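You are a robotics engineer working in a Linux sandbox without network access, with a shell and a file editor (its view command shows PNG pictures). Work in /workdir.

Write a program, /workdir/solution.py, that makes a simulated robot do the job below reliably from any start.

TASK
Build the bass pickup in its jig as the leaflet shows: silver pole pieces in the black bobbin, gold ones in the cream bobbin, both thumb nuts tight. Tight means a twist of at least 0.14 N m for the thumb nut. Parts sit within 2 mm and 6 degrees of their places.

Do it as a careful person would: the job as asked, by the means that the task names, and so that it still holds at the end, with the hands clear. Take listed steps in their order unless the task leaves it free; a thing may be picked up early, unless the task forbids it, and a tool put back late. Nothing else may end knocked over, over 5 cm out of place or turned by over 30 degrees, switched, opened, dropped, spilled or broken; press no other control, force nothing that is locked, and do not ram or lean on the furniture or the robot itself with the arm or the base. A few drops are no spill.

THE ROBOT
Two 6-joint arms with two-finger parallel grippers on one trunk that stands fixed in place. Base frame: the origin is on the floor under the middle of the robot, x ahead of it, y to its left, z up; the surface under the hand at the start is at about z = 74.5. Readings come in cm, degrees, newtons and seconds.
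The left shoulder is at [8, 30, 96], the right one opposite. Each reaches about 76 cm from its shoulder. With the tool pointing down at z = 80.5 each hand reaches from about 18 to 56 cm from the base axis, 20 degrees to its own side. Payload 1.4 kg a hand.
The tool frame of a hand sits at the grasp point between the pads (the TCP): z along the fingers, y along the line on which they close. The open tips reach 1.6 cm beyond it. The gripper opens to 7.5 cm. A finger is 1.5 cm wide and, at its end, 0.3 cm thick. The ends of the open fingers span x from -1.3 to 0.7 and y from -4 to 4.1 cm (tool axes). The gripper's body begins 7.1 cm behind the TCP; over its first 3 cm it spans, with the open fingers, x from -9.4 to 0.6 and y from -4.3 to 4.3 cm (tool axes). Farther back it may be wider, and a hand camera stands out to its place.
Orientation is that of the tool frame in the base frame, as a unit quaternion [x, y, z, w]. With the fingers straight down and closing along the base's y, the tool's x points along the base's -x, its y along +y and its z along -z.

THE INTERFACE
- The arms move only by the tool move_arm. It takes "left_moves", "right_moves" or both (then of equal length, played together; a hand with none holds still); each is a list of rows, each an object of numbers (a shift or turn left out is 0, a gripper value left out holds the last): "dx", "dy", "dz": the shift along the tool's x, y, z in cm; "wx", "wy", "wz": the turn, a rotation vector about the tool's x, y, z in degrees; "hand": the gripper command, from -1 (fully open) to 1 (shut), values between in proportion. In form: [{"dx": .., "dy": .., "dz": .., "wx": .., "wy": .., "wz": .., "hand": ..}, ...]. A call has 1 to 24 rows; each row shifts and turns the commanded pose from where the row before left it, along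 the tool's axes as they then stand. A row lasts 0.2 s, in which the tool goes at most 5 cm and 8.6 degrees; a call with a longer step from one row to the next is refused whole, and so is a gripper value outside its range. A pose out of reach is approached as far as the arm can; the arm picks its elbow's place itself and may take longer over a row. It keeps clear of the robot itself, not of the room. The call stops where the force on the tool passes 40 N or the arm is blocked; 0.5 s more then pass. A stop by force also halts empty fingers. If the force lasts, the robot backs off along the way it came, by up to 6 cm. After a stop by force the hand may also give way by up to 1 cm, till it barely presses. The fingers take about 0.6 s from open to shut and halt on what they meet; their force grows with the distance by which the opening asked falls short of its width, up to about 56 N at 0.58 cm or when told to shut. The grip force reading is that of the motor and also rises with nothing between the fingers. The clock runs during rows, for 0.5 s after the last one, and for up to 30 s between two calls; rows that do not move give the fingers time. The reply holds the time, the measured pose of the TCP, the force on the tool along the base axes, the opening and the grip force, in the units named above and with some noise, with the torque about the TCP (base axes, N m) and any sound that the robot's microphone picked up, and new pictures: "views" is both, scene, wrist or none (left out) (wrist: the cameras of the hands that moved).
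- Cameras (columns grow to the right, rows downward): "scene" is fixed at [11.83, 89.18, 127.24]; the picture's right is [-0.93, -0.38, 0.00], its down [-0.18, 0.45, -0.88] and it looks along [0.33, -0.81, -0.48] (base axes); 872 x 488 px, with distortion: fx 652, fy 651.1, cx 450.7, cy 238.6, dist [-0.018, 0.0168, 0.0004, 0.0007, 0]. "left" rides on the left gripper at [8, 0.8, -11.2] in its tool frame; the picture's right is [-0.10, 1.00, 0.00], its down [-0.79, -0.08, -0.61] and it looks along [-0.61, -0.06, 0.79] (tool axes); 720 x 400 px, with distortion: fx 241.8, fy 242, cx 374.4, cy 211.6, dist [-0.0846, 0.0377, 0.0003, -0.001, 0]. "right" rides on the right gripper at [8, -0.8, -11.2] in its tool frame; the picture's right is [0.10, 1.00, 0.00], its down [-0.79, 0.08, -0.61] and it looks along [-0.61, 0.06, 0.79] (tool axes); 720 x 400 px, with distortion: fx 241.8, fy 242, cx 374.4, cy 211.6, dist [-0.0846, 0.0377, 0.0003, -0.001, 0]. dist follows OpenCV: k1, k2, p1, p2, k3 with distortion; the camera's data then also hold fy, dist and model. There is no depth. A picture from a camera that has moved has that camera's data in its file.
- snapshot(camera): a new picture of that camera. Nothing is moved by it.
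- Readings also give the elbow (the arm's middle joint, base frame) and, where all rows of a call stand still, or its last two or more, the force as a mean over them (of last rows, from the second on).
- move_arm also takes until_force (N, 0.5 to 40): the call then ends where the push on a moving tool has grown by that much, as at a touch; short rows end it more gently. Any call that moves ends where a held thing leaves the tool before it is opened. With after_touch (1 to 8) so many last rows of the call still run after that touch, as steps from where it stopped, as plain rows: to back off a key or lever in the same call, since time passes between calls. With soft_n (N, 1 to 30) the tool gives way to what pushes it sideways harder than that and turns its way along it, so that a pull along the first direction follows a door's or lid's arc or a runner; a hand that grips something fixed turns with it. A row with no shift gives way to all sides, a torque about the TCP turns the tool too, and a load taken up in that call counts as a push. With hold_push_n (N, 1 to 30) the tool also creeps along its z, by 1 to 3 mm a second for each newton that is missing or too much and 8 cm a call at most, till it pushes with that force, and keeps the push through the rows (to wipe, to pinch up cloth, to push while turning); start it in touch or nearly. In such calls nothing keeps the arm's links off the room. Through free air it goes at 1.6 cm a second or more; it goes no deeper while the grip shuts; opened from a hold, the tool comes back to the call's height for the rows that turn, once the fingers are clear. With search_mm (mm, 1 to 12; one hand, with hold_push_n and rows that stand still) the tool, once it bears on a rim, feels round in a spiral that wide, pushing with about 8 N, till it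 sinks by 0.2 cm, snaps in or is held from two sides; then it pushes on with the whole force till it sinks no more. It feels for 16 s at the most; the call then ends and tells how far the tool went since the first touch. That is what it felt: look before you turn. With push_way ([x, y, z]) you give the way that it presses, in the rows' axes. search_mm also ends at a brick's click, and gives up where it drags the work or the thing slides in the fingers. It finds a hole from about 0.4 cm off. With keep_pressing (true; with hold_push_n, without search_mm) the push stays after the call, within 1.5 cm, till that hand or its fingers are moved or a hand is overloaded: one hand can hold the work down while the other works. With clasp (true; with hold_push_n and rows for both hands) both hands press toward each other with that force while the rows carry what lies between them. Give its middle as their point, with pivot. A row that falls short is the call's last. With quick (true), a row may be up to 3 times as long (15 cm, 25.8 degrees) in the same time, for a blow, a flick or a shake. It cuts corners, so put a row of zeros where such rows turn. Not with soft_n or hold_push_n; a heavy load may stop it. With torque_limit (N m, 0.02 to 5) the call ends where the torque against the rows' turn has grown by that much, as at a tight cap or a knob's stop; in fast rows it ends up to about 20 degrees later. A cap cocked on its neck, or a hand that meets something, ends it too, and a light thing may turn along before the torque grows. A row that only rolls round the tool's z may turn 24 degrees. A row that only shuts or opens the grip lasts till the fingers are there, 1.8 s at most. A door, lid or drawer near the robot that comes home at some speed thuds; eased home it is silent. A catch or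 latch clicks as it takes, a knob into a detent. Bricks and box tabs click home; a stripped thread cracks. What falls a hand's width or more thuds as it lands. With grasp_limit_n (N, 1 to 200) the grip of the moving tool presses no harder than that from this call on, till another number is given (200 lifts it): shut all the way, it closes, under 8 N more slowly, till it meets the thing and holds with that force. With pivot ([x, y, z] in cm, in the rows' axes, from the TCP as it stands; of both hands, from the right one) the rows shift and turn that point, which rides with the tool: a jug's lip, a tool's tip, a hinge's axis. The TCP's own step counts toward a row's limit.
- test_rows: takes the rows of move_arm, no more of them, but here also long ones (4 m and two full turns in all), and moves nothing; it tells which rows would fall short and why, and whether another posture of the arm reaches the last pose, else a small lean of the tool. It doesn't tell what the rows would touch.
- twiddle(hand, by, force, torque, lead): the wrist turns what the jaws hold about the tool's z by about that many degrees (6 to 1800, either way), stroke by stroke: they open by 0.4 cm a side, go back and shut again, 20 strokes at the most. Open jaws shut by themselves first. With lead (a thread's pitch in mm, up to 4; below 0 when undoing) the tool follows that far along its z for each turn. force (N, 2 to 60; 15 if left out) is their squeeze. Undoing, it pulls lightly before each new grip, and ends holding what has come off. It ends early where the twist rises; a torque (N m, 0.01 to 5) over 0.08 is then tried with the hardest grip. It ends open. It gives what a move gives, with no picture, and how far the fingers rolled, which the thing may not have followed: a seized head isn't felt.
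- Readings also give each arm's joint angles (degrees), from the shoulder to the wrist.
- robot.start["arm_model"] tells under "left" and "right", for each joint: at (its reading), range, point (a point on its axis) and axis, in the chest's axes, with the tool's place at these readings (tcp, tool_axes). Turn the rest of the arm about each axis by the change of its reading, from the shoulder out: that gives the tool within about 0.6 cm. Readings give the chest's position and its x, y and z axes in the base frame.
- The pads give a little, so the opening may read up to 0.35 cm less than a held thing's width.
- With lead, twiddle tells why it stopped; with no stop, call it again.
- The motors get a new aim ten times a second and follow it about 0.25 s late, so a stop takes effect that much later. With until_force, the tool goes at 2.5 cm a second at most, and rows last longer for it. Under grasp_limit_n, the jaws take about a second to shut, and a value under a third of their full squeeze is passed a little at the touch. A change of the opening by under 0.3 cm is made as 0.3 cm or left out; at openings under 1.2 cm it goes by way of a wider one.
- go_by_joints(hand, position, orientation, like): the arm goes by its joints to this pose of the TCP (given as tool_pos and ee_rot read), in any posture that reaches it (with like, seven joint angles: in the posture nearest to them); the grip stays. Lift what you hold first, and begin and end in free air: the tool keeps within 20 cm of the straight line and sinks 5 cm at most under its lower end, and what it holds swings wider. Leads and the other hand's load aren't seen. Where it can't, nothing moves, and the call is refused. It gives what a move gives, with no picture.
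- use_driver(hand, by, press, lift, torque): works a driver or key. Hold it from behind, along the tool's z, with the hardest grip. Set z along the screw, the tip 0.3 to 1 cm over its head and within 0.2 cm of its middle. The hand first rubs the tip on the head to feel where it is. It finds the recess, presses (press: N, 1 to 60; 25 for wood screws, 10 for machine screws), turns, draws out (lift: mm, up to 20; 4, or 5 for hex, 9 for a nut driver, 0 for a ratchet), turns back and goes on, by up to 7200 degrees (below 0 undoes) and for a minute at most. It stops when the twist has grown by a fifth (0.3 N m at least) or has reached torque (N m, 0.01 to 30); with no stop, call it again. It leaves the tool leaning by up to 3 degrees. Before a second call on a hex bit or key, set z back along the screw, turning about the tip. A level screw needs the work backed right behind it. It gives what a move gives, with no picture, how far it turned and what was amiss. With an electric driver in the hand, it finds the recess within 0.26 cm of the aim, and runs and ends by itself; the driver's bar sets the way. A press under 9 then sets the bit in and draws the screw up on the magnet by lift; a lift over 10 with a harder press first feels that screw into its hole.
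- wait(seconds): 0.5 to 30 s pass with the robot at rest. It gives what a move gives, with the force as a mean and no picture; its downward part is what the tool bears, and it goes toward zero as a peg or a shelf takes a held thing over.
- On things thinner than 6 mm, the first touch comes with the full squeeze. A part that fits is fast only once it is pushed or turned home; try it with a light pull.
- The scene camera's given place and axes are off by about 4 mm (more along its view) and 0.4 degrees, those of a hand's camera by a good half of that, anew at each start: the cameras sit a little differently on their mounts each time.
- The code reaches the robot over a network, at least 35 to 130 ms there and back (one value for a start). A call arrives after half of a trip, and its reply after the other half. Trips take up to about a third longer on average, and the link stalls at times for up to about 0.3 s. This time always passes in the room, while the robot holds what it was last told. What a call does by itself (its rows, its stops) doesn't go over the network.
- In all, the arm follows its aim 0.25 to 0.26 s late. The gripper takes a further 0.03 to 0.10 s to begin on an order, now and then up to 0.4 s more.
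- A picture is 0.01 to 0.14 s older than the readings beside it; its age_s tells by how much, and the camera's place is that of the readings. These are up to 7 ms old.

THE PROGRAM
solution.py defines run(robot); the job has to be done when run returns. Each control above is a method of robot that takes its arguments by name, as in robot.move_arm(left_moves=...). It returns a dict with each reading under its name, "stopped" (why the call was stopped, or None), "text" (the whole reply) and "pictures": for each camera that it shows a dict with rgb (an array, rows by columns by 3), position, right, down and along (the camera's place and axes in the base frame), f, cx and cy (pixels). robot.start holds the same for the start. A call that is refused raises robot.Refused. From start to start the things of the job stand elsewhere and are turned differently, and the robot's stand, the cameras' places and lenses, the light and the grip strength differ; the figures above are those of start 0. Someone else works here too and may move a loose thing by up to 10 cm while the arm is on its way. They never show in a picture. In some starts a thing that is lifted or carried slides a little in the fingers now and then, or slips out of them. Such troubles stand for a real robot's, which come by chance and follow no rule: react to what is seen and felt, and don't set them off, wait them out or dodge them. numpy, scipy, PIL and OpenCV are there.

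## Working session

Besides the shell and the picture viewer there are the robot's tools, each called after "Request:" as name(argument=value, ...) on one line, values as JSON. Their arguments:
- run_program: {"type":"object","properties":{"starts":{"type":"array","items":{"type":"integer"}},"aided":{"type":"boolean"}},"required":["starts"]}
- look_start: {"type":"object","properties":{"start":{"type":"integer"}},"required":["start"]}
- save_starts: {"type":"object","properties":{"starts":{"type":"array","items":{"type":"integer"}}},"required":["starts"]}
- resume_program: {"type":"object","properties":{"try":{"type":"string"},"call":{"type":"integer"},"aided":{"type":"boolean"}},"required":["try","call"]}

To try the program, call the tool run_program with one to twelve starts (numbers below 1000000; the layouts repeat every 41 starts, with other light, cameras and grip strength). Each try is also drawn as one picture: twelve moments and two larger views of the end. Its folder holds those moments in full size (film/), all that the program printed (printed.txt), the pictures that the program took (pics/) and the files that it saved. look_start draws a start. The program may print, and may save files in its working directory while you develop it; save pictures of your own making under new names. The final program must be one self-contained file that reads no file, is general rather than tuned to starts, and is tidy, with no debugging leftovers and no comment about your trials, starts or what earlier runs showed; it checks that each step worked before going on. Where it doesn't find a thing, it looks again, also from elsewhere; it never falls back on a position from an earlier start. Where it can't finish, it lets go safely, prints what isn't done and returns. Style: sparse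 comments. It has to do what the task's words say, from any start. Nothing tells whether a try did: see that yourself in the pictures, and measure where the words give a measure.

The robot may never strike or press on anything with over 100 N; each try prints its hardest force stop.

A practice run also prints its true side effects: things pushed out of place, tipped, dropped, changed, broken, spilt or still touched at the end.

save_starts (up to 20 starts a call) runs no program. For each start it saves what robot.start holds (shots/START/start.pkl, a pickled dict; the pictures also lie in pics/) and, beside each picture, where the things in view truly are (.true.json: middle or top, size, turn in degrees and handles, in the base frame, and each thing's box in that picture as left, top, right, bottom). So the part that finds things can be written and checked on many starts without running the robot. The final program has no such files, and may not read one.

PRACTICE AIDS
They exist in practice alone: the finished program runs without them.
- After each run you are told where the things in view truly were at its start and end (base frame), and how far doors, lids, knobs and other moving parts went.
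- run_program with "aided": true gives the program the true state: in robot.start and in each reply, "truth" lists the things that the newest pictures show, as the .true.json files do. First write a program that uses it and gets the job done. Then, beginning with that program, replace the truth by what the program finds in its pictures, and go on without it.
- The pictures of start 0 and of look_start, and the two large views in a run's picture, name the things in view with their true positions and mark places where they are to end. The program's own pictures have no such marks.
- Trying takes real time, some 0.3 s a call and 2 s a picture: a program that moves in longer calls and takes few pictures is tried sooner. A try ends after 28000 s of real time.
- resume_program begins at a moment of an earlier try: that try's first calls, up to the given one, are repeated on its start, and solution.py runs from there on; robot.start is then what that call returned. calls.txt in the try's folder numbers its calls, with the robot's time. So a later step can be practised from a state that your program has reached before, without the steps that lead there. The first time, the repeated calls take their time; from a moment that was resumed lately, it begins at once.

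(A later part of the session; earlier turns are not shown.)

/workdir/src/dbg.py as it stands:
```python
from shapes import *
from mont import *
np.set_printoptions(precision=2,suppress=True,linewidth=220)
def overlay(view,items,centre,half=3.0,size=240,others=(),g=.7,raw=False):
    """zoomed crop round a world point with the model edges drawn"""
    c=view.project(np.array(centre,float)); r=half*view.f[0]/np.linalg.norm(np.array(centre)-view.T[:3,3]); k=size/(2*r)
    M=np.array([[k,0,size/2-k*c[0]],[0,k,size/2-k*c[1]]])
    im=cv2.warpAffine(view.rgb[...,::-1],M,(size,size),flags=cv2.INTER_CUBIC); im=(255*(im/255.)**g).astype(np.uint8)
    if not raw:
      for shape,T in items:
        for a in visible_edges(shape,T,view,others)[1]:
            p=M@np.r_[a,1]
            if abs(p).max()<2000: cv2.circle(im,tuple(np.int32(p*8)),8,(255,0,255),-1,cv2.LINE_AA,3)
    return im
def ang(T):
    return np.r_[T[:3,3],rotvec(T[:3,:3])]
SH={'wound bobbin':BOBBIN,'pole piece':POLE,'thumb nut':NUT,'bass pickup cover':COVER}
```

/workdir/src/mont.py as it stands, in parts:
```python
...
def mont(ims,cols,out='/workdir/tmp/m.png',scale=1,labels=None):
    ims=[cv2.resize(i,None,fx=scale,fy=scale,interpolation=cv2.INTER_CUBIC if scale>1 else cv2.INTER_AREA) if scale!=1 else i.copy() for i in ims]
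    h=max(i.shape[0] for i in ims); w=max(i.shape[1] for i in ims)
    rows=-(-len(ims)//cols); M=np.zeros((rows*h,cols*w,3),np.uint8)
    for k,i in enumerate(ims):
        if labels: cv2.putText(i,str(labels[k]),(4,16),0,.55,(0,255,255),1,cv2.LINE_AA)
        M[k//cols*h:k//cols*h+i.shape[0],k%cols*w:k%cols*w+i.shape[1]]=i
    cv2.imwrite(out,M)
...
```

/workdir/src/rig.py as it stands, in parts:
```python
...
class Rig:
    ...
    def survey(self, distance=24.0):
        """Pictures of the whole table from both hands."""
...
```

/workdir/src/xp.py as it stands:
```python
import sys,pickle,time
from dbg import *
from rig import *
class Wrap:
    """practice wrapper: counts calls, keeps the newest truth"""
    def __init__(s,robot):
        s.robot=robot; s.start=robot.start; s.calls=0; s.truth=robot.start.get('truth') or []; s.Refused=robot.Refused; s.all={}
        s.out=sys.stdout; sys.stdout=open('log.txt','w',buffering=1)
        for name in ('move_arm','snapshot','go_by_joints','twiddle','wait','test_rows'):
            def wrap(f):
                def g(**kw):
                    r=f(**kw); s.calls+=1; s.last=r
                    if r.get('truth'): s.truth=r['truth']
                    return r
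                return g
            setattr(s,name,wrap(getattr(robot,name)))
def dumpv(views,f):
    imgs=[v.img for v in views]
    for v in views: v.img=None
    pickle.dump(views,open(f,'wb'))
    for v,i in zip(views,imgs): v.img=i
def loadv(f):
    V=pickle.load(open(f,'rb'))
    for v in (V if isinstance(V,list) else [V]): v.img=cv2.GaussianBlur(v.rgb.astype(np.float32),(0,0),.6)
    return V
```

Request:
run_program(starts=[1,4,8,10,15,19,21,25,29,33,35,40], aided=true)

```text
start 1: the program ran to its end; ended at 45 s after 42 calls; force stops 0; side effects: none; picture: runs/026_start1/film.png
truly, at the start (base frame, cm): wound bobbin middle [59.9, -2.1, 75.6], turned 50.0 degrees; pole piece middle [59.0, -28.6, 76.5], turned -74.0 degrees; pole piece middle [32.2, -31.1, 75.0], turned -140.0 degrees; pole piece middle [69.9, -6.4, 75.6], turned 68.0 degrees; pole piece middle [59.5, -11.2, 76.5], turned -99.0 degrees; wound bobbin middle [57.5, -40.0, 76.0], turned 93.0 degrees; pole piece middle [36.5, -33.4, 76.5], turned -150.0 degrees; pole piece middle [18.1, -32.4, 75.6], turned 107.0 degrees; pole piece middle [24.9, -31.0, 75.6], turned 69.0 degrees; pole piece middle [47.4, -25.6, 76.5], turned -22.0 degrees; bass pickup cover middle [46.5, -55.6, 76.4], turned 27.0 degrees; thumb nut middle [37.3, -46.5, 76.9], turned -135.0 degrees; thumb nut middle [40.9, -24.7, 76.5], turned 84.0 degrees; pickup baseplate middle [49.1, -35.0, 78.2], turned -135.0 degrees; pickup kit board middle [49.1, -35.0, 76.1], turned -135.0 degrees; pickup leaflet middle [69.3, -55.1, 87.8], turned -135.0 degrees
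truly, at the end (base frame, cm): wound bobbin middle [59.9, -2.1, 75.6], turned 50.0 degrees; pole piece middle [59.0, -28.6, 76.5], turned -74.0 degrees; pole piece middle [32.2, -31.1, 75.0], turned -140.0 degrees; pole piece middle [69.9, -6.4, 75.6], turned 68.0 degrees; pole piece middle [59.5, -11.2, 76.5], turned -99.0 degrees; wound bobbin middle [57.5, -40.0, 76.0], turned 93.0 degrees; pole piece middle [36.5, -33.4, 76.5], turned -150.0 degrees; pole piece middle [18.1, -32.4, 75.6], turned 107.0 degrees; pole piece middle [24.9, -31.0, 75.6], turned 69.0 degrees; pole piece middle [47.4, -25.6, 76.5], turned -22.0 degrees; bass pickup cover middle [46.5, -55.6, 76.4], turned 27.0 degrees; thumb nut middle [37.3, -46.5, 76.9], turned -135.0 degrees; thumb nut middle [40.9, -24.7, 76.5], turned 84.0 degrees; pickup baseplate middle [49.1, -35.0, 78.2], turned -135.0 degrees; pickup kit board middle [49.1, -35.0, 76.1], turned -135.0 degrees
truly, parts that move: piano eighth octave c key slides from 0 (shut) to 10 (open) mm: -0 at the start, -0 to -0 on the way, -0 at the end

start 4: the program ran to its end; ended at 43 s after 42 calls; force stops 0; side effects: none; picture: runs/026_start4/film.png
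truly, at the start (base frame, cm): wound bobbin middle [36.9, 18.5, 75.1], turned 74.0 degrees; pole piece middle [50.1, 17.6, 76.5], turned 116.0 degrees; pole piece middle [50.0, -9.8, 76.5], turned -54.0 degrees; pole piece middle [50.9, 35.0, 76.5], turned 107.0 degrees; pole piece middle [48.5, 39.3, 75.6], turned -161.0 degrees; wound bobbin middle [74.9, 14.6, 75.1], turned -91.0 degrees; pole piece middle [47.6, -25.0, 76.5], turned 12.0 degrees; pole piece middle [49.8, -19.5, 76.5], turned 112.0 degrees; pole piece middle [47.3, -11.6, 76.5], turned 25.0 degrees; pole piece middle [56.4, 15.9, 76.5], turned -161.0 degrees; bass pickup cover middle [68.4, -10.0, 76.4], turned 172.0 degrees; thumb nut middle [43.7, 4.0, 75.6], turned -26.0 degrees; thumb nut middle [57.2, -15.4, 76.5], turned -52.0 degrees; pickup baseplate middle [59.5, 5.0, 78.2], turned -90.0 degrees; pickup kit board middle [59.5, 5.0, 76.1], turned -90.0 degrees
truly, at the end (base frame, cm): wound bobbin middle [36.9, 18.5, 75.1], turned 74.0 degrees; pole piece middle [50.1, 17.6, 76.5], turned 116.0 degrees; pole piece middle [50.0, -9.8, 76.5], turned -54.0 degrees; pole piece middle [50.9, 35.0, 76.5], turned 107.0 degrees; pole piece middle [48.5, 39.3, 75.6], turned -161.0 degrees; wound bobbin middle [74.9, 14.6, 75.1], turned -91.0 degrees; pole piece middle [47.6, -25.0, 76.5], turned 12.0 degrees; pole piece middle [49.8, -19.5, 76.5], turned 112.0 degrees; pole piece middle [47.3, -11.6, 76.5], turned 25.0 degrees; pole piece middle [56.4, 15.9, 76.5], turned -161.0 degrees; bass pickup cover middle [68.4, -10.0, 76.4], turned 172.0 degrees; thumb nut middle [43.7, 4.0, 75.6], turned -26.0 degrees; thumb nut middle [57.2, -15.4, 76.5], turned -52.0 degrees; pickup baseplate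 middle [59.5, 5.0, 78.2], turned -90.0 degrees; pickup kit board middle [59.5, 5.0, 76.1], turned -90.0 degrees; yellow band t-shirt middle [61.2, 55.8, 78.0], its own corners (two of the hem, then the upper outer ends) [[65.4, 58.4, 74.6], [61.5, 54.7, 74.6], [49.9, 58.5, 74.6], [58.2, 59.4, 74.6]], the middle of its top edge [58.0, 57.9, 80.3], 16% lying open
truly, parts that move: piano eighth octave c key slides from 0 (shut) to 10 (open) mm: -0 at the start, -0 to -0 on the way, -0 at the end

start 8: the program ran to its end; ended at 36 s after 43 calls; force stops 0; side effects: none; picture: runs/026_start8/film.png
truly, at the start (base frame, cm): wound bobbin middle [36.6, 36.3, 76.0], turned 155.0 degrees; pole piece middle [46.3, 25.4, 76.5], turned 81.0 degrees; pole piece middle [39.2, 7.7, 76.5], turned -17.0 degrees; pole piece middle [38.5, 28.6, 76.5], turned 32.0 degrees; pole piece middle [40.1, 41.4, 76.5], turned 112.0 degrees; wound bobbin middle [58.5, 16.9, 76.0], turned 75.0 degrees; pole piece middle [33.8, -3.8, 75.0], turned 92.0 degrees; pole piece middle [37.0, -5.8, 76.5], turned -1.0 degrees; pole piece middle [39.7, -4.0, 76.5], turned 123.0 degrees; pole piece middle [41.6, 26.0, 76.5], turned -90.0 degrees; bass pickup cover middle [53.5, -5.6, 76.4], turned 66.0 degrees; thumb nut middle [40.1, 17.1, 76.4], turned -177.0 degrees; thumb nut middle [48.8, -16.1, 76.0], turned -89.0 degrees; pickup baseplate middle [49.5, 15.0, 78.2], turned -90.0 degrees; pickup kit board middle [49.5, 15.0, 76.1], turned -90.0 degrees; piano eighth octave c key middle [62.6, -47.5, 72.7], slid to -0.0 (shut 0.0, open 1.0)
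truly, at the end (base frame, cm): wound bobbin middle [36.6, 36.3, 76.0], turned 155.0 degrees; pole piece middle [46.3, 25.4, 76.5], turned 81.0 degrees; pole piece middle [39.2, 7.7, 76.5], turned -17.0 degrees; pole piece middle [38.5, 28.6, 76.5], turned 32.0 degrees; pole piece middle [40.1, 41.4, 76.5], turned 112.0 degrees; wound bobbin middle [58.5, 16.9, 76.0], turned 75.0 degrees; pole piece middle [33.8, -3.8, 75.0], turned 92.0 degrees; pole piece middle [37.0, -5.8, 76.5], turned -1.0 degrees; pole piece middle [39.7, -4.0, 76.5], turned 123.0 degrees; pole piece middle [41.6, 26.0, 76.5], turned -90.0 degrees; bass pickup cover middle [53.5, -5.6, 76.4], turned 66.0 degrees; thumb nut middle [40.1, 17.1, 76.4], turned -177.0 degrees; thumb nut middle [48.8, -16.1, 76.0], turned -89.0 degrees; yellow band t-shirt middle [51.2, 65.8, 78.0], its own corners (two of the hem, then the upper outer ends) [[55.4, 68.4, 74.6], [51.5, 64.7, 74.6], [39.9, 68.5, 74.6], [48.2, 69.4, 74.6]], the middle of its top edge [48.1, 67.9, 80.3], 16% lying open; pickup baseplate middle [49.5, 15.0, 78.2], turned -90.0 degrees; pickup kit board middle [49.5, 15.0, 76.1], turned -90.0 degrees
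truly, parts that move: piano eighth octave c key slides from 0 (shut) to 10 (open) mm: -0 at the start, -0 to -0 on the way, -0 at the end

start 10: the program ran to its end; ended at 46 s after 42 calls; force stops 0; side effects: none; picture: runs/026_start10/film.png
truly, at the start (base frame, cm): wound bobbin middle [63.4, -15.3, 76.0], turned -142.0 degrees; pole piece middle [40.0, -11.9, 75.6], turned 40.0 degrees; pole piece middle [38.7, -30.8, 75.9], turned -50.0 degrees; pole piece middle [53.8, -6.0, 76.5], turned 156.0 degrees; pole piece middle [68.9, 0.0, 75.6], turned 122.0 degrees; wound bobbin middle [63.9, -30.9, 76.0], turned -83.0 degrees; pole piece middle [36.0, -26.4, 76.5], turned -3.0 degrees; pole piece middle [38.9, -28.3, 76.5], turned 108.0 degrees; pole piece middle [23.7, -22.2, 75.6], turned 176.0 degrees; pole piece middle [68.9, 4.1, 75.6], turned -130.0 degrees; bass pickup cover middle [40.3, -47.4, 76.4], turned -140.0 degrees; thumb nut middle [30.3, -44.5, 76.5], turned 173.0 degrees; thumb nut middle [34.7, -19.9, 75.6], turned -147.0 degrees; pickup baseplate middle [49.1, -27.9, 78.2], turned -135.0 degrees; pickup kit board middle [49.1, -27.9, 76.1], turned -135.0 degrees
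truly, at the end (base frame, cm): wound bobbin middle [63.4, -15.3, 76.0], turned -142.0 degrees; pole piece middle [40.0, -11.9, 75.6], turned 40.0 degrees; pole piece middle [38.7, -30.8, 75.9], turned -50.0 degrees; pole piece middle [53.8, -6.0, 76.5], turned 156.0 degrees; pole piece middle [68.9, 0.0, 75.6], turned 122.0 degrees; wound bobbin middle [63.9, -30.9, 76.0], turned -83.0 degrees; pole piece middle [36.0, -26.4, 76.5], turned -3.0 degrees; pole piece middle [38.9, -28.3, 76.5], turned 108.0 degrees; pole piece middle [23.7, -22.2, 75.6], turned 176.0 degrees; pole piece middle [68.9, 4.1, 75.6], turned -130.0 degrees; bass pickup cover middle [40.3, -47.4, 76.4], turned -140.0 degrees; thumb nut middle [30.3, -44.5, 76.5], turned 173.0 degrees; thumb nut middle [34.7, -19.9, 75.6], turned -147.0 degrees; pickup baseplate middle [49.1, -27.9, 78.2], turned -135.0 degrees; pickup kit board middle [49.1, -27.9, 76.1], turned -135.0 degrees
truly, parts that move: piano eighth octave c key slides from 0 (shut) to 10 (open) mm: -0 at the start, -0 to -0 on the way, -0 at the end

start 15: the program ran to its end; ended at 46 s after 42 calls; force stops 0; side effects: none; picture: runs/026_start15/film.png
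truly, at the start (base frame, cm): wound bobbin middle [47.7, 34.8, 75.6], turned 134.0 degrees; pole piece middle [38.3, 7.9, 75.6], turned -97.0 degrees; pole piece middle [50.8, -25.2, 76.5], turned 144.0 degrees; pole piece middle [45.4, 22.5, 75.6], turned -5.0 degrees; pole piece middle [49.2, 12.9, 76.5], turned -48.0 degrees; wound bobbin middle [65.4, 11.6, 76.0], turned 164.0 degrees; pole piece middle [46.3, -33.2, 75.0], turned 2.0 degrees; pole piece middle [46.6, -25.7, 76.5], turned 76.0 degrees; pole piece middle [49.9, -16.6, 76.5], turned -25.0 degrees; pole piece middle [56.8, 34.8, 75.6], turned -52.0 degrees; bass pickup cover middle [68.4, -9.1, 76.4], turned -71.0 degrees; thumb nut middle [46.9, -2.7, 76.5], turned -161.0 degrees; thumb nut middle [48.8, -35.7, 75.5], turned 107.0 degrees; pickup baseplate middle [59.5, 0.0, 78.2], turned -90.0 degrees; pickup kit board middle [59.5, 0.0, 76.1], turned -90.0 degrees
truly, at the end (base frame, cm): wound bobbin middle [47.7, 34.8, 75.6], turned 134.0 degrees; pole piece middle [38.3, 7.9, 75.6], turned -97.0 degrees; pole piece middle [50.8, -25.2, 76.5], turned 144.0 degrees; pole piece middle [45.4, 22.5, 75.6], turned -5.0 degrees; pole piece middle [49.2, 12.9, 76.5], turned -48.0 degrees; wound bobbin middle [65.4, 11.6, 76.0], turned 164.0 degrees; pole piece middle [46.3, -33.2, 75.0], turned 2.0 degrees; pole piece middle [46.6, -25.7, 76.5], turned 76.0 degrees; pole piece middle [49.9, -16.6, 76.5], turned -25.0 degrees; pole piece middle [56.8, 34.8, 75.6], turned -52.0 degrees; bass pickup cover middle [68.4, -9.1, 76.4], turned -71.0 degrees; thumb nut middle [46.9, -2.7, 76.5], turned -161.0 degrees; thumb nut middle [48.8, -35.7, 75.5], turned 107.0 degrees; pickup baseplate middle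 [59.5, 0.0, 78.2], turned -90.0 degrees; pickup kit board middle [59.5, 0.0, 76.1], turned -90.0 degrees; yellow band t-shirt middle [61.2, 50.8, 78.0], its own corners (two of the hem, then the upper outer ends) [[65.4, 53.4, 74.6], [61.5, 49.7, 74.6], [49.9, 53.5, 74.6], [58.2, 54.4, 74.6]], the middle of its top edge [58.0, 52.9, 80.3], 16% lying open
truly, parts that move: piano eighth octave c key slides from 0 (shut) to 10 (open) mm: -0 at the start, -0 to -0 on the way, -0 at the end

start 19: the program ran to its end; ended at 47 s after 42 calls; force stops 0; side effects: none; picture: runs/026_start19/film.png
truly, at the start (base frame, cm): wound bobbin middle [55.7, 14.0, 76.0], turned -97.0 degrees; pole piece middle [45.5, 25.2, 76.5], turned 150.0 degrees; pole piece middle [42.1, -18.9, 76.5], turned 68.0 degrees; pole piece middle [43.0, 3.4, 76.5], turned 105.0 degrees; pole piece middle [54.0, 7.0, 76.5], turned 78.0 degrees; wound bobbin middle [68.8, 10.6, 75.7], turned -90.0 degrees; pole piece middle [42.4, -15.8, 76.5], turned -42.0 degrees; pole piece middle [46.5, -33.3, 76.5], turned -156.0 degrees; pole piece middle [35.5, -17.0, 75.6], turned -134.0 degrees; pole piece middle [44.2, 9.0, 76.5], turned 176.0 degrees; bass pickup cover middle [63.3, -12.9, 76.4], turned 104.0 degrees; thumb nut middle [47.7, -8.5, 76.5], turned 174.0 degrees; thumb nut middle [50.7, -15.7, 76.5], turned 140.0 degrees; pickup baseplate middle [54.5, -5.0, 78.2], turned -90.0 degrees; pickup kit board middle [54.5, -5.0, 76.1], turned -90.0 degrees
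truly, at the end (base frame, cm): wound bobbin middle [55.7, 14.0, 76.0], turned -97.0 degrees; pole piece middle [45.5, 25.2, 76.5], turned 150.0 degrees; pole piece middle [42.1, -18.9, 76.5], turned 68.0 degrees; pole piece middle [43.0, 3.4, 76.5], turned 105.0 degrees; pole piece middle [54.0, 7.0, 76.5], turned 78.0 degrees; wound bobbin middle [68.8, 10.6, 75.7], turned -90.0 degrees; pole piece middle [42.4, -15.8, 76.5], turned -42.0 degrees; pole piece middle [46.5, -33.3, 76.5], turned -156.0 degrees; pole piece middle [35.5, -17.0, 75.6], turned -134.0 degrees; pole piece middle [44.2, 9.0, 76.5], turned 176.0 degrees; bass pickup cover middle [63.3, -12.9, 76.4], turned 104.0 degrees; thumb nut middle [47.7, -8.5, 76.5], turned 174.0 degrees; thumb nut middle [50.7, -15.7, 76.5], turned 140.0 degrees; yellow band t-shirt middle [56.2, 45.8, 78.0], its own corners (two of the hem, then the upper outer ends) [[60.4, 48.4, 74.6], [56.5, 44.7, 74.6], [44.9, 48.5, 74.6], [53.2, 49.4, 74.6]], the middle of its top edge [53.0, 47.9, 80.3], 16% lying open; pickup baseplate middle [54.5, -5.0, 78.2], turned -90.0 degrees; pickup kit board middle [54.5, -5.0, 76.1], turned -90.0 degrees

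start 21: the program ran to its end; ended at 45 s after 42 calls; force stops 0; side effects: none; picture: runs/026_start21/film.png
truly, at the start (base frame, cm): wound bobbin middle [39.1, 14.2, 75.6], turned 86.0 degrees; pole piece middle [51.1, 35.0, 75.6], turned -42.0 degrees; pole piece middle [41.2, -7.0, 76.5], turned 92.0 degrees; pole piece middle [32.1, 21.7, 75.6], turned -121.0 degrees; pole piece middle [45.9, 11.3, 76.5], turned -116.0 degrees; wound bobbin middle [62.6, -1.3, 76.0], turned 49.0 degrees; pole piece middle [42.2, -19.8, 76.5], turned -165.0 degrees; pole piece middle [39.8, -27.9, 75.0], turned 91.0 degrees; pole piece middle [45.5, -24.4, 76.5], turned 127.0 degrees; pole piece middle [52.9, 9.0, 76.5], turned 123.0 degrees; bass pickup cover middle [62.5, -16.0, 76.4], turned -67.0 degrees; thumb nut middle [52.2, -25.0, 76.5], turned -157.0 degrees; thumb nut middle [40.2, -34.0, 75.6], turned -146.0 degrees; pickup baseplate middle [54.5, 0.0, 78.2], turned -90.0 degrees; pickup kit board middle [54.5, 0.0, 76.1], turned -90.0 degrees
truly, at the end (base frame, cm): wound bobbin middle [39.1, 14.2, 75.6], turned 86.0 degrees; pole piece middle [51.1, 35.0, 75.6], turned -42.0 degrees; pole piece middle [41.2, -7.0, 76.5], turned 92.0 degrees; pole piece middle [32.1, 21.7, 75.6], turned -121.0 degrees; pole piece middle [45.9, 11.3, 76.5], turned -116.0 degrees; wound bobbin middle [62.6, -1.3, 76.0], turned 49.0 degrees; pole piece middle [42.2, -19.8, 76.5], turned -165.0 degrees; pole piece middle [39.8, -27.9, 75.0], turned 91.0 degrees; pole piece middle [45.5, -24.4, 76.5], turned 127.0 degrees; pole piece middle [52.9, 9.0, 76.5], turned 123.0 degrees; bass pickup cover middle [62.5, -16.0, 76.4], turned -67.0 degrees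; thumb nut middle [52.2, -25.0, 76.5], turned -157.0 degrees; thumb nut middle [40.2, -34.0, 75.6], turned -146.0 degrees; yellow band t-shirt middle [56.2, 50.8, 78.0], its own corners (two of the hem, then the upper outer ends) [[60.4, 53.4, 74.6], [56.5, 49.7, 74.6], [44.9, 53.5, 74.6], [53.2, 54.4, 74.6]], the middle of its top edge [53.0, 52.9, 80.3], 16% lying open; pickup baseplate middle [54.5, 0.0, 78.2], turned -90.0 degrees; pickup kit board middle [54.5, 0.0, 76.1], turned -90.0 degrees

start 25: the program ran to its end; ended at 47 s after 42 calls; force stops 0; side effects: none; picture: runs/026_start25/film.png
truly, at the start (base frame, cm): wound bobbin middle [51.5, 35.0, 75.1], turned 38.0 degrees; pole piece middle [53.1, 20.7, 76.5], turned 93.0 degrees; pole piece middle [49.8, -7.1, 75.0], turned -87.0 degrees; pole piece middle [50.1, 20.8, 75.6], turned -61.0 degrees; pole piece middle [43.9, 24.8, 75.6], turned -94.0 degrees; wound bobbin middle [72.7, 9.8, 76.0], turned 47.0 degrees; pole piece middle [52.2, -31.8, 75.6], turned 51.0 degrees; pole piece middle [50.1, -20.7, 75.6], turned 165.0 degrees; pole piece middle [49.8, -10.9, 75.0], turned -88.0 degrees; pole piece middle [51.7, 6.4, 76.5], turned -154.0 degrees; bass pickup cover middle [70.4, -16.2, 76.4], turned 93.0 degrees; thumb nut middle [64.4, -22.8, 76.5], turned 98.0 degrees; thumb nut middle [64.0, -27.4, 76.5], turned -128.0 degrees; pickup baseplate middle [64.5, 0.0, 78.2], turned -90.0 degrees; pickup kit board middle [64.5, 0.0, 76.1], turned -90.0 degrees
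truly, at the end (base frame, cm): wound bobbin middle [51.5, 35.0, 75.1], turned 38.0 degrees; pole piece middle [53.1, 20.7, 76.5], turned 93.0 degrees; pole piece middle [49.8, -7.1, 75.0], turned -87.0 degrees; pole piece middle [50.1, 20.8, 75.6], turned -61.0 degrees; pole piece middle [43.9, 24.8, 75.6], turned -94.0 degrees; wound bobbin middle [72.7, 9.8, 76.0], turned 47.0 degrees; pole piece middle [52.2, -31.8, 75.6], turned 51.0 degrees; pole piece middle [50.1, -20.7, 75.6], turned 165.0 degrees; pole piece middle [49.8, -10.9, 75.0], turned -88.0 degrees; pole piece middle [51.7, 6.4, 76.5], turned -154.0 degrees; bass pickup cover middle [70.4, -16.2, 76.4], turned 93.0 degrees; thumb nut middle [64.4, -22.8, 76.5], turned 98.0 degrees; thumb nut middle [64.0, -27.4, 76.5], turned -128.0 degrees; pickup baseplate middle [64.5, 0.0, 78.2], turned -90.0 degrees; pickup kit board middle [64.5, 0.0, 76.1], turned -90.0 degrees; yellow band t-shirt middle [66.2, 50.8, 78.0], its own corners (two of the hem, then the upper outer ends) [[70.4, 53.4, 74.6], [66.5, 49.7, 74.6], [54.9, 53.5, 74.6], [63.2, 54.4, 74.6]], the middle of its top edge [63.0, 52.9, 80.3], 16% lying open
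truly, parts that move: piano eighth octave c key slides from 0 (shut) to 10 (open) mm: -0 at the start, -0 to -0 on the way, -0 at the end

start 29: the program ran to its end; ended at 49 s after 42 calls; force stops 0; side effects: none; picture: runs/026_start29/film.png
truly, at the start (base frame, cm): wound bobbin middle [46.1, 8.1, 75.1], turned 24.0 degrees; pole piece middle [59.0, 28.6, 75.6], turned 162.0 degrees; pole piece middle [42.2, -17.3, 75.6], turned -63.0 degrees; pole piece middle [54.6, 30.3, 75.6], turned 48.0 degrees; pole piece middle [54.6, 4.1, 76.5], turned 154.0 degrees; wound bobbin middle [78.8, 12.7, 75.8], turned -97.0 degrees; pole piece middle [49.8, -35.9, 75.0], turned -79.0 degrees; pole piece middle [52.3, -11.3, 76.5], turned 49.0 degrees; pole piece middle [40.8, -12.6, 75.6], turned -131.0 degrees; pole piece middle [51.1, 22.8, 76.5], turned 21.0 degrees; bass pickup cover middle [76.4, -22.5, 76.4], turned -72.0 degrees; thumb nut middle [64.3, -26.7, 76.5], turned 76.0 degrees; thumb nut middle [53.9, -5.5, 76.5], turned -39.0 degrees; pickup baseplate middle [64.5, -5.0, 78.2], turned -90.0 degrees; pickup kit board middle [64.5, -5.0, 76.1], turned -90.0 degrees
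truly, at the end (base frame, cm): wound bobbin middle [46.1, 8.1, 75.1], turned 24.0 degrees; pole piece middle [59.0, 28.6, 75.6], turned 162.0 degrees; pole piece middle [42.2, -17.3, 75.6], turned -63.0 degrees; pole piece middle [54.6, 30.3, 75.6], turned 48.0 degrees; pole piece middle [54.6, 4.1, 76.5], turned 154.0 degrees; wound bobbin middle [78.8, 12.7, 75.8], turned -97.0 degrees; pole piece middle [49.8, -35.9, 75.0], turned -79.0 degrees; pole piece middle [52.3, -11.3, 76.5], turned 49.0 degrees; pole piece middle [40.8, -12.6, 75.6], turned -131.0 degrees; pole piece middle [51.1, 22.8, 76.5], turned 21.0 degrees; bass pickup cover middle [76.4, -22.5, 76.4], turned -72.0 degrees; thumb nut middle [64.3, -26.7, 76.5], turned 76.0 degrees; thumb nut middle [53.9, -5.5, 76.5], turned -39.0 degrees; pickup baseplate middle [64.5, -5.0, 78.2], turned -90.0 degrees; pickup kit board middle [64.5, -5.0, 76.1], turned -90.0 degrees; yellow band t-shirt middle [66.2, 45.8, 78.0], its own corners (two of the hem, then the upper outer ends) [[70.4, 48.4, 74.6], [66.5, 44.7, 74.6], [54.9, 48.5, 74.6], [63.2, 49.4, 74.6]], the middle of its top edge [63.0, 47.9, 80.3], 16% lying open
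truly, parts that move: piano eighth octave c key slides from 0 (shut) to 10 (open) mm: -0 at the start, -0 to -0 on the way, -0 at the end

start 33: the program ran to its end; ended at 48 s after 42 calls; force stops 0; side effects: none; picture: runs/026_start33/film.png
truly, at the start (base frame, cm): wound bobbin middle [46.7, 7.6, 76.0], turned 24.0 degrees; pole piece middle [49.4, 29.1, 76.5], turned 80.0 degrees; pole piece middle [37.6, -19.7, 75.6], turned 108.0 degrees; pole piece middle [46.8, 18.4, 76.5], turned 21.0 degrees; pole piece middle [42.0, 19.4, 75.6], turned -164.0 degrees; wound bobbin middle [74.2, 13.3, 75.7], turned 84.0 degrees; pole piece middle [48.5, -16.1, 76.5], turned 175.0 degrees; pole piece middle [48.5, -12.8, 76.5], turned 62.0 degrees; pole piece middle [45.9, -32.0, 75.6], turned -79.0 degrees; pole piece middle [48.9, 21.0, 76.5], turned 112.0 degrees; bass pickup cover middle [71.9, -4.9, 76.4], turned -102.0 degrees; thumb nut middle [45.4, -2.6, 75.8], turned 123.0 degrees; thumb nut middle [48.2, 0.1, 76.5], turned -89.0 degrees; pickup baseplate middle [59.5, 0.0, 78.2], turned -90.0 degrees; pickup kit board middle [59.5, 0.0, 76.1], turned -90.0 degrees
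truly, at the end (base frame, cm): wound bobbin middle [46.7, 7.6, 76.0], turned 24.0 degrees; pole piece middle [49.4, 29.1, 76.5], turned 80.0 degrees; pole piece middle [37.6, -19.7, 75.6], turned 108.0 degrees; pole piece middle [46.8, 18.4, 76.5], turned 21.0 degrees; pole piece middle [42.0, 19.4, 75.6], turned -164.0 degrees; wound bobbin middle [74.2, 13.3, 75.7], turned 84.0 degrees; pole piece middle [48.5, -16.1, 76.5], turned 175.0 degrees; pole piece middle [48.5, -12.8, 76.5], turned 62.0 degrees; pole piece middle [45.9, -32.0, 75.6], turned -79.0 degrees; pole piece middle [48.9, 21.0, 76.5], turned 112.0 degrees; bass pickup cover middle [71.9, -4.9, 76.4], turned -102.0 degrees; thumb nut middle [45.4, -2.6, 75.8], turned 123.0 degrees; thumb nut middle [48.2, 0.1, 76.5], turned -89.0 degrees; pickup baseplate middle [59.5, 0.0, 78.2], turned -90.0 degrees; pickup kit board middle [59.5, 0.0, 76.1], turned -90.0 degrees; yellow band t-shirt middle [61.2, 50.8, 78.0], its own corners (two of the hem, then the upper outer ends) [[65.4, 53.4, 74.6], [61.5, 49.7, 74.6], [49.9, 53.5, 74.6], [58.2, 54.4, 74.6]], the middle of its top edge [58.0, 52.9, 80.3], 16% lying open
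truly, parts that move: piano eighth octave c key slides from 0 (shut) to 10 (open) mm: -0 at the start, -0 to -0 on the way, -0 at the end

start 35: the program ran to its end; ended at 48 s after 42 calls; force stops 0; side effects: none; picture: runs/026_start35/film.png
truly, at the start (base frame, cm): wound bobbin middle [59.9, -18.9, 76.0], turned -142.0 degrees; pole piece middle [43.9, -10.7, 75.6], turned -126.0 degrees; pole piece middle [27.8, -31.3, 76.5], turned -42.0 degrees; pole piece middle [51.4, -5.9, 75.6], turned 88.0 degrees; pole piece middle [65.4, -2.6, 75.6], turned -43.0 degrees; wound bobbin middle [52.2, -38.5, 76.0], turned -141.0 degrees; pole piece middle [19.8, -37.1, 75.6], turned -124.0 degrees; pole piece middle [23.6, -31.7, 75.6], turned 160.0 degrees; pole piece middle [26.3, -25.2, 75.6], turned 67.0 degrees; pole piece middle [53.2, -10.3, 76.5], turned 106.0 degrees; bass pickup cover middle [38.0, -50.1, 76.4], turned -136.0 degrees; thumb nut middle [36.0, -27.7, 76.5], turned -167.0 degrees; thumb nut middle [17.0, -49.0, 75.5], turned -45.0 degrees; pickup baseplate middle [45.6, -31.5, 78.2], turned -135.0 degrees; pickup kit board middle [45.6, -31.5, 76.1], turned -135.0 degrees; pickup leaflet middle [65.1, -49.9, 87.8], turned -132.0 degrees
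truly, at the end (base frame, cm): wound bobbin middle [59.9, -18.9, 76.0], turned -142.0 degrees; pole piece middle [43.9, -10.7, 75.6], turned -126.0 degrees; pole piece middle [27.8, -31.3, 76.5], turned -42.0 degrees; pole piece middle [51.4, -5.9, 75.6], turned 88.0 degrees; pole piece middle [65.4, -2.6, 75.6], turned -43.0 degrees; wound bobbin middle [52.2, -38.5, 76.0], turned -141.0 degrees; pole piece middle [19.8, -37.1, 75.6], turned -124.0 degrees; pole piece middle [23.6, -31.7, 75.6], turned 160.0 degrees; pole piece middle [26.3, -25.2, 75.6], turned 67.0 degrees; pole piece middle [53.2, -10.3, 76.5], turned 106.0 degrees; bass pickup cover middle [38.0, -50.1, 76.4], turned -136.0 degrees; thumb nut middle [36.0, -27.7, 76.5], turned -167.0 degrees; thumb nut middle [17.0, -49.0, 75.5], turned -45.0 degrees; pickup baseplate middle [45.6, -31.5, 78.2], turned -135.0 degrees; pickup kit board middle [45.6, -31.5, 76.1], turned -135.0 degrees
truly, parts that move: piano eighth octave c key slides from 0 (shut) to 10 (open) mm: -0 at the start, -0 to -0 on the way, -0 at the end

start 40: the program ran to its end; ended at 47 s after 42 calls; force stops 0; side effects: none; picture: runs/026_start40/film.png
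truly, at the start (base frame, cm): wound bobbin middle [33.7, 25.4, 75.7], turned -167.0 degrees; pole piece middle [37.9, 12.3, 76.5], turned -40.0 degrees; pole piece middle [39.5, -7.9, 76.5], turned 48.0 degrees; pole piece middle [27.1, 15.3, 75.6], turned 10.0 degrees; pole piece middle [41.0, 23.6, 76.5], turned -84.0 degrees; wound bobbin middle [64.2, 22.1, 75.8], turned 110.0 degrees; pole piece middle [36.9, -21.4, 76.5], turned -121.0 degrees; pole piece middle [39.3, -18.9, 76.5], turned 74.0 degrees; pole piece middle [36.2, -12.3, 76.5], turned -60.0 degrees; pole piece middle [32.3, 42.7, 75.6], turned 6.0 degrees; bass pickup cover middle [60.5, -0.2, 76.4], turned 104.0 degrees; thumb nut middle [32.6, 0.6, 75.5], turned 63.0 degrees; thumb nut middle [46.2, -25.1, 76.5], turned 179.0 degrees; pickup baseplate middle [49.5, 5.0, 78.2], turned -90.0 degrees; pickup kit board middle [49.5, 5.0, 76.1], turned -90.0 degrees
truly, at the end (base frame, cm): wound bobbin middle [33.7, 25.4, 75.7], turned -167.0 degrees; pole piece middle [37.9, 12.3, 76.5], turned -40.0 degrees; pole piece middle [39.5, -7.9, 76.5], turned 48.0 degrees; pole piece middle [27.1, 15.3, 75.6], turned 10.0 degrees; pole piece middle [41.0, 23.6, 76.5], turned -84.0 degrees; wound bobbin middle [64.2, 22.1, 75.8], turned 110.0 degrees; pole piece middle [36.9, -21.4, 76.5], turned -121.0 degrees; pole piece middle [39.3, -18.9, 76.5], turned 74.0 degrees; pole piece middle [36.2, -12.3, 76.5], turned -60.0 degrees; pole piece middle [32.3, 42.7, 75.6], turned 6.0 degrees; bass pickup cover middle [60.5, -0.2, 76.4], turned 104.0 degrees; thumb nut middle [32.6, 0.6, 75.5], turned 63.0 degrees; thumb nut middle [46.2, -25.1, 76.5], turned 179.0 degrees; yellow band t-shirt middle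 [51.2, 55.8, 78.0], its own corners (two of the hem, then the upper outer ends) [[55.4, 58.4, 74.6], [51.5, 54.7, 74.6], [39.9, 58.5, 74.6], [48.2, 59.4, 74.6]], the middle of its top edge [48.0, 57.9, 80.3], 16% lying open; pickup baseplate middle [49.5, 5.0, 78.2], turned -90.0 degrees; pickup kit board middle [49.5, 5.0, 76.1], turned -90.0 degrees
truly, parts that move: piano eighth octave c key slides from 0 (shut) to 10 (open) mm: -0 at the start, -0 to -0 on the way, -0 at the end
```

```bash
cd /workdir; cat runs/026_start25/log.txt; cat runs/026_start1/log.txt; cat > tmp/a.py <<'E'
import sys; sys.path.insert(0,'/workdir/src')
from xp import *
V=loadv('runs/026_start25/survey.pkl')
print(V[3].truth[:3])
mont([v.rgb[...,::-1].copy() for v in V[:9]],3,scale=.75,labels=range(9))
E
python3 tmp/a.py
```

```text
left 366 [ 0.81 -1.4   0.06 -3.05 -2.68  3.61] [-31.23  16.    84.4   78.8   -0.12  31.1 ]
right 324 [ -0.6    0.44   2.42  -0.96 -10.06   6.55] [ 27.62   9.41  92.65  77.14   0.61 -27.4 ]
left 157 [-0.32 -0.66 -0.35 -0.78 -1.43  5.12] [-30.77  59.48  69.07 -10.32  -1.29  -0.4 ]
left 380 [ 0.12 -0.22  0.27  1.18  0.64 -1.67] [-36.22  50.66  66.27  21.39  -1.71  -0.4 ]
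left 402 [ 0.21 -0.01  0.06 -0.76  0.69  0.09] [-44.39  45.24  67.2   41.38  -2.    -0.5 ]
left 512 [-0.34  0.24  0.06 -0.65 -1.09  1.69] [-26.98  39.39  74.18  55.59  -1.49  -0.6 ]
left 637 [-0.12 -0.04 -0.03 -0.81 -1.25  0.84] [-20.39  47.33  63.77  42.95  -1.2   -0.7 ]
left 306 [-0.06 -0.16 -0.02  1.   -0.88  0.53] [-16.37  52.35  67.21  14.62  -1.29  -0.8 ]
left 191 [-0.18  0.06  0.09 -0.92 -0.94 -1.15] [ 0.05 50.99 66.84 21.34 -1.29 -1.  ]
left 535 [-0.23 -0.01  0.08  0.19  1.04 -0.11] [-0.5  45.09 66.01 48.02 -1.2  -1.  ]
left 511 [-0.2  -0.05 -0.01  0.27 -0.1   0.54] [-1.31 43.91 67.52 68.01 -0.9  -0.9 ]
right 211 [-0.66 -1.4   0.08  6.21 -5.97  4.29] [ 31.32  59.14  68.59 -10.71   0.3   -2.9 ]
right 391 [-0.41  0.15 -0.   -0.85 -1.68 -0.39] [37.59 49.59 68.1  19.8  -0.3  -3.7 ]
right 401 [-0.44 -0.26 -0.13  0.04 -0.67 -0.43] [45.51 45.04 67.71 39.59  0.5  -3.8 ]
right 396 [ 0.12  0.11  0.07 -0.71  1.96  3.09] [27.66 47.71 60.43 64.53  0.89 -3.4 ]
right 609 [ 0.21  0.05  0.1  -0.9   1.76  0.86] [21.35 46.38 66.06 40.57  0.12 -3.4 ]
right 309 [ 0.2  -0.23  0.25  0.66  0.18  1.08] [17.35 51.08 69.86 11.45 -0.29 -3.4 ]
right 127 [ 0.33  0.06 -0.1  -0.37  0.14 -0.33] [ 0.88 49.74 67.9  19.52 -0.   -2.9 ]
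right 491 [ 0.3  -0.01 -0.06  0.21 -1.24 -0.2 ] [ 1.1  44.24 67.77 46.1  -0.3  -2.9 ]
right 446 [ 0.14 -0.24  0.12  0.78  0.53 -0.03] [ 1.97 42.54 70.32 65.19 -0.31 -2.9 ]
left 426 [ 1.42 -2.77  0.43 -0.42 -7.95 -0.1 ] [-47.42  23.73  73.76  82.04  -0.71  47.21]
right 452 [-0.35 -1.83  2.18  3.03 -2.16  0.28] [-5.98 10.91 90.92 77.51  0.51  6.7 ]
left 123 [ 0.46 -1.03 -0.43  8.85  3.57  4.84] [-60.61  70.62  49.52  -4.89  -2.1   -1.1 ]
left 269 [ 0.   -0.17 -0.29 -1.17 -0.74 -1.52] [-64.14  58.3   65.49   1.59  -1.21   0.  ]
left 361 [ 0.13  0.06  0.05  1.12 -1.83 -1.5 ] [-67.79  49.14  64.72  32.1   -1.5   -0.3 ]
left 449 [-0.04 -0.13 -0.24  0.77 -2.54  0.36] [-50.    43.37  71.91  35.73  -1.6   -0.4 ]
left 469 [-0.03 -0.14 -0.13 -0.76 -0.87  1.01] [-48.92  52.82  70.79   7.88  -1.41  -0.2 ]
left 293 [-0.05 -0.18 -0.32 -0.57  0.15  0.68] [-48.09  62.95  58.51  -0.38  -1.6   -0.  ]
left 103 [-0.02 -0.16  0.03  0.7   0.06  1.17] [-34.99  64.09  64.4  -12.6   -1.    -0.  ]
left 242 [ 0.09  0.04  0.02  0.37 -0.59 -0.05] [-33.7   56.57  63.91  10.82  -1.6   -0.7 ]
left 348 [-0.1  -0.09 -0.08 -0.19  0.55  0.11] [-31.09  47.37  65.8   37.81  -1.6   -0.9 ]
right 302 [ 0.35 -0.68 -0.37  3.86  0.99  4.34] [-4.49 42.28 71.16 40.97  1.8  -1.9 ]
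right 366 [-0.15 -0.3   0.04 -0.42  0.13 -0.67] [ 6.67 43.3  67.69 58.99  1.49 -1.8 ]
right 313 [-0.15 -0.55 -0.02  0.5   0.7  -0.19] [21.74 42.71 69.7  67.9   2.12 -1.7 ]
right 358 [-0.33  0.14  0.19 -1.08 -0.05 -0.11] [  2.49   7.62 120.43  52.41   1.79  -1.6 ]
right 526 [ 0.22  0.08 -0.03  0.48  0.95 -0.31] [-14.99  28.73  92.41  58.59   1.61  -1.7 ]
right 360 [ 0.27  0.26 -0.04 -0.2   0.78 -0.44] [-23.56  40.41  72.27  57.16   1.22  -1.7 ]
right 101 [ 0.33  0.42 -0.18 -0.91  1.75 -1.76] [-48.78  40.17  72.42  62.24   0.61  -1.8 ]
right 388 [ 0.49  0.36  0.04 -0.01  0.08 -1.22] [-50.25  18.91 105.73  54.92   1.07  -1.79]
right 421 [ 0.37  0.01  0.11 -0.19  0.12 -0.64] [-54.19  -0.88 130.41  54.88   0.81  -1.9 ]
[{'name': 'wound bobbin', 'centre': [51.5, 35.0, 75.1], 'size': [8.8, 2.2, 1.3], 'yaw': 38.0, 'tilt': 0, 'foot_top_z': [74.5, 75.8]}, {'name': 'pole piece', 'centre': [53.1, 20.7, 76.5], 'size': [1.0, 1.0, 2.2], 'yaw': 93.0, 'tilt': 0, 'foot_top_z': [75.4, 77.6]}, {'name': 'pole piece', 'centre': [49.8, -7.1, 75.0], 'size': [1.0, 1.0, 2.2], 'yaw': -87.0, 'tilt': 90, 'foot_top_z': [74.4, 75.5]}]
```

View /workdir/tmp/m.png

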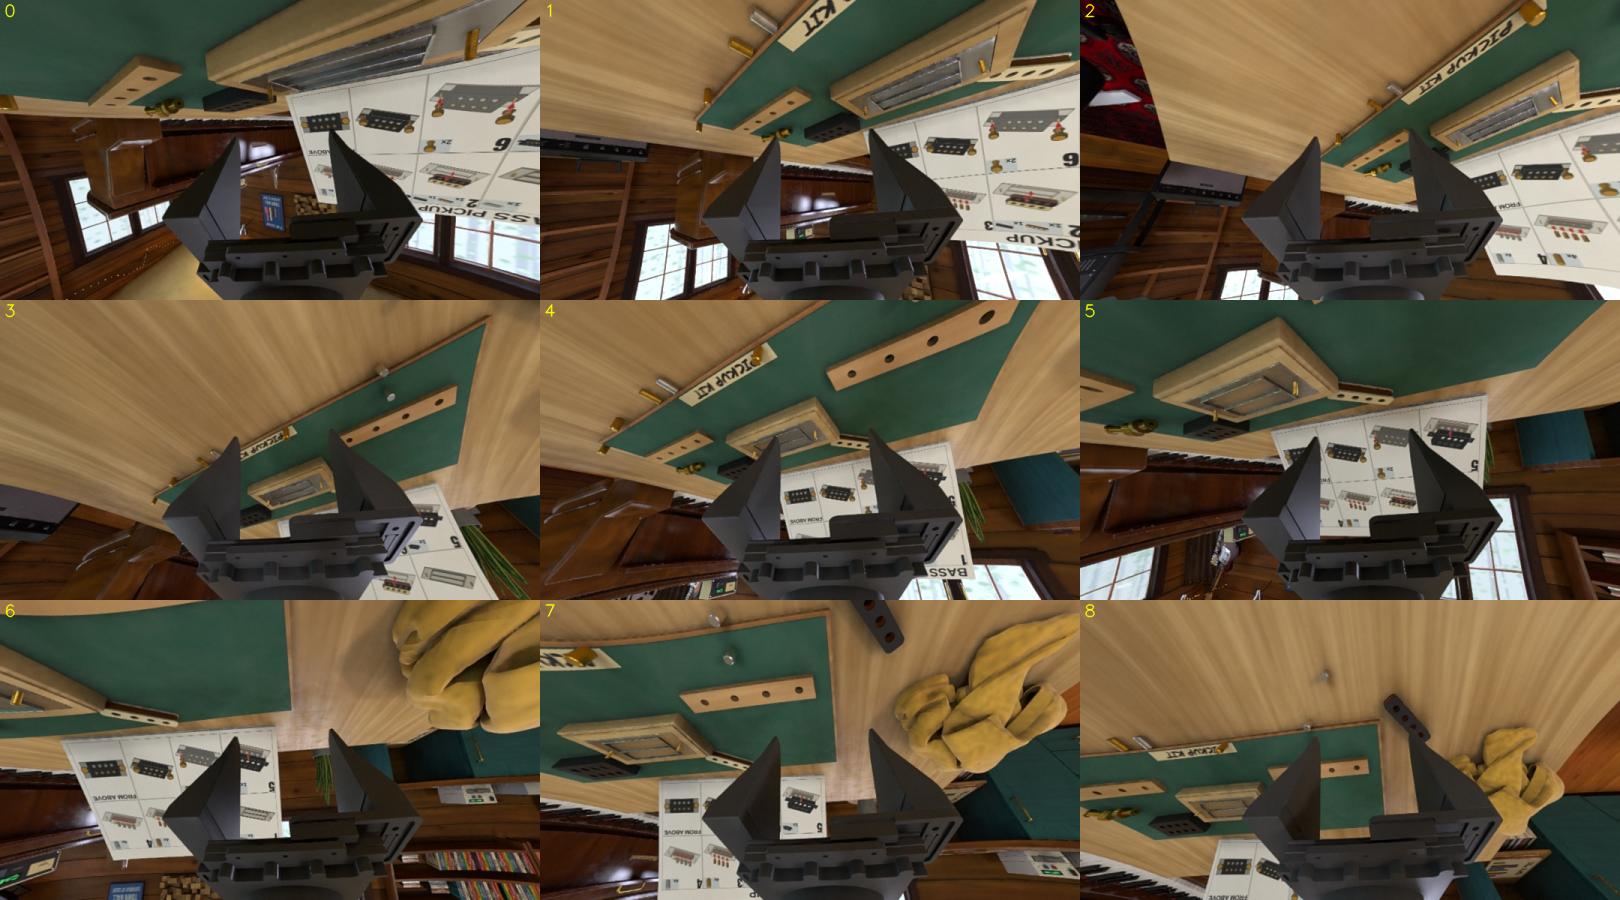

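```bash
cd /workdir; ls runs | tail -15; cat > tmp/a.py <<'E'
import sys; sys.path.insert(0,'/workdir/src')
from xp import *
V=loadv('runs/026_start8/survey.pkl')
mont([v.rgb[:260,:,::-1].copy() for v in V[:18]],3,scale=.75,labels=range(18))
for v in V: print(v.hand,v.T[:3,3],v.T[:3,2],v.agree)
E
python3 tmp/a.py
```

```text
024_start0
025_start0
025_start8
026_start1
026_start10
026_start15
026_start19
026_start21
026_start25
026_start29
026_start33
026_start35
026_start4
026_start40
026_start8
left [-6.67 -2.02 18.78] [ 0.78 -0.43 -0.46] 285
left [-14.39  -2.8   21.69] [ 0.58 -0.44 -0.68] 472
left [-22.98  -4.24  23.04] [ 0.4  -0.46 -0.79] 438
left [-24.67  11.69  23.2 ] [ 0.59 -0.18 -0.79] 520
left [-12.12  11.4   23.18] [ 0.6  -0.14 -0.79] 561
left [-6.8  11.89 19.55] [ 0.83 -0.14 -0.54] 304
left [-6.54 26.03 19.55] [ 0.82  0.17 -0.54] 100
left [-12.03  27.49  23.01] [ 0.59  0.16 -0.79] 292
left [-24.75  26.44  23.14] [ 0.56  0.25 -0.79] 308
right [-26.69 -54.41  38.16] [ 0.6   0.15 -0.79] 597
right [-26.53 -34.55  28.73] [ 0.68  0.44 -0.58] 513
right [-32.42 -42.39  38.98] [ 0.62  0.26 -0.74] 520
right [-32.48 -42.47  39.03] [ 0.62  0.26 -0.74] 517
right [-32.58 -42.51  39.09] [ 0.62  0.26 -0.74] 518
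right [-32.65 -42.53  39.1 ] [ 0.63  0.26 -0.73] 522
right [-32.74 -42.57  39.15] [ 0.63  0.26 -0.73] 542
right [-32.86 -42.6   39.18] [ 0.64  0.26 -0.73] 547
right [-32.91 -42.63  39.19] [ 0.64  0.26 -0.73] 545
```

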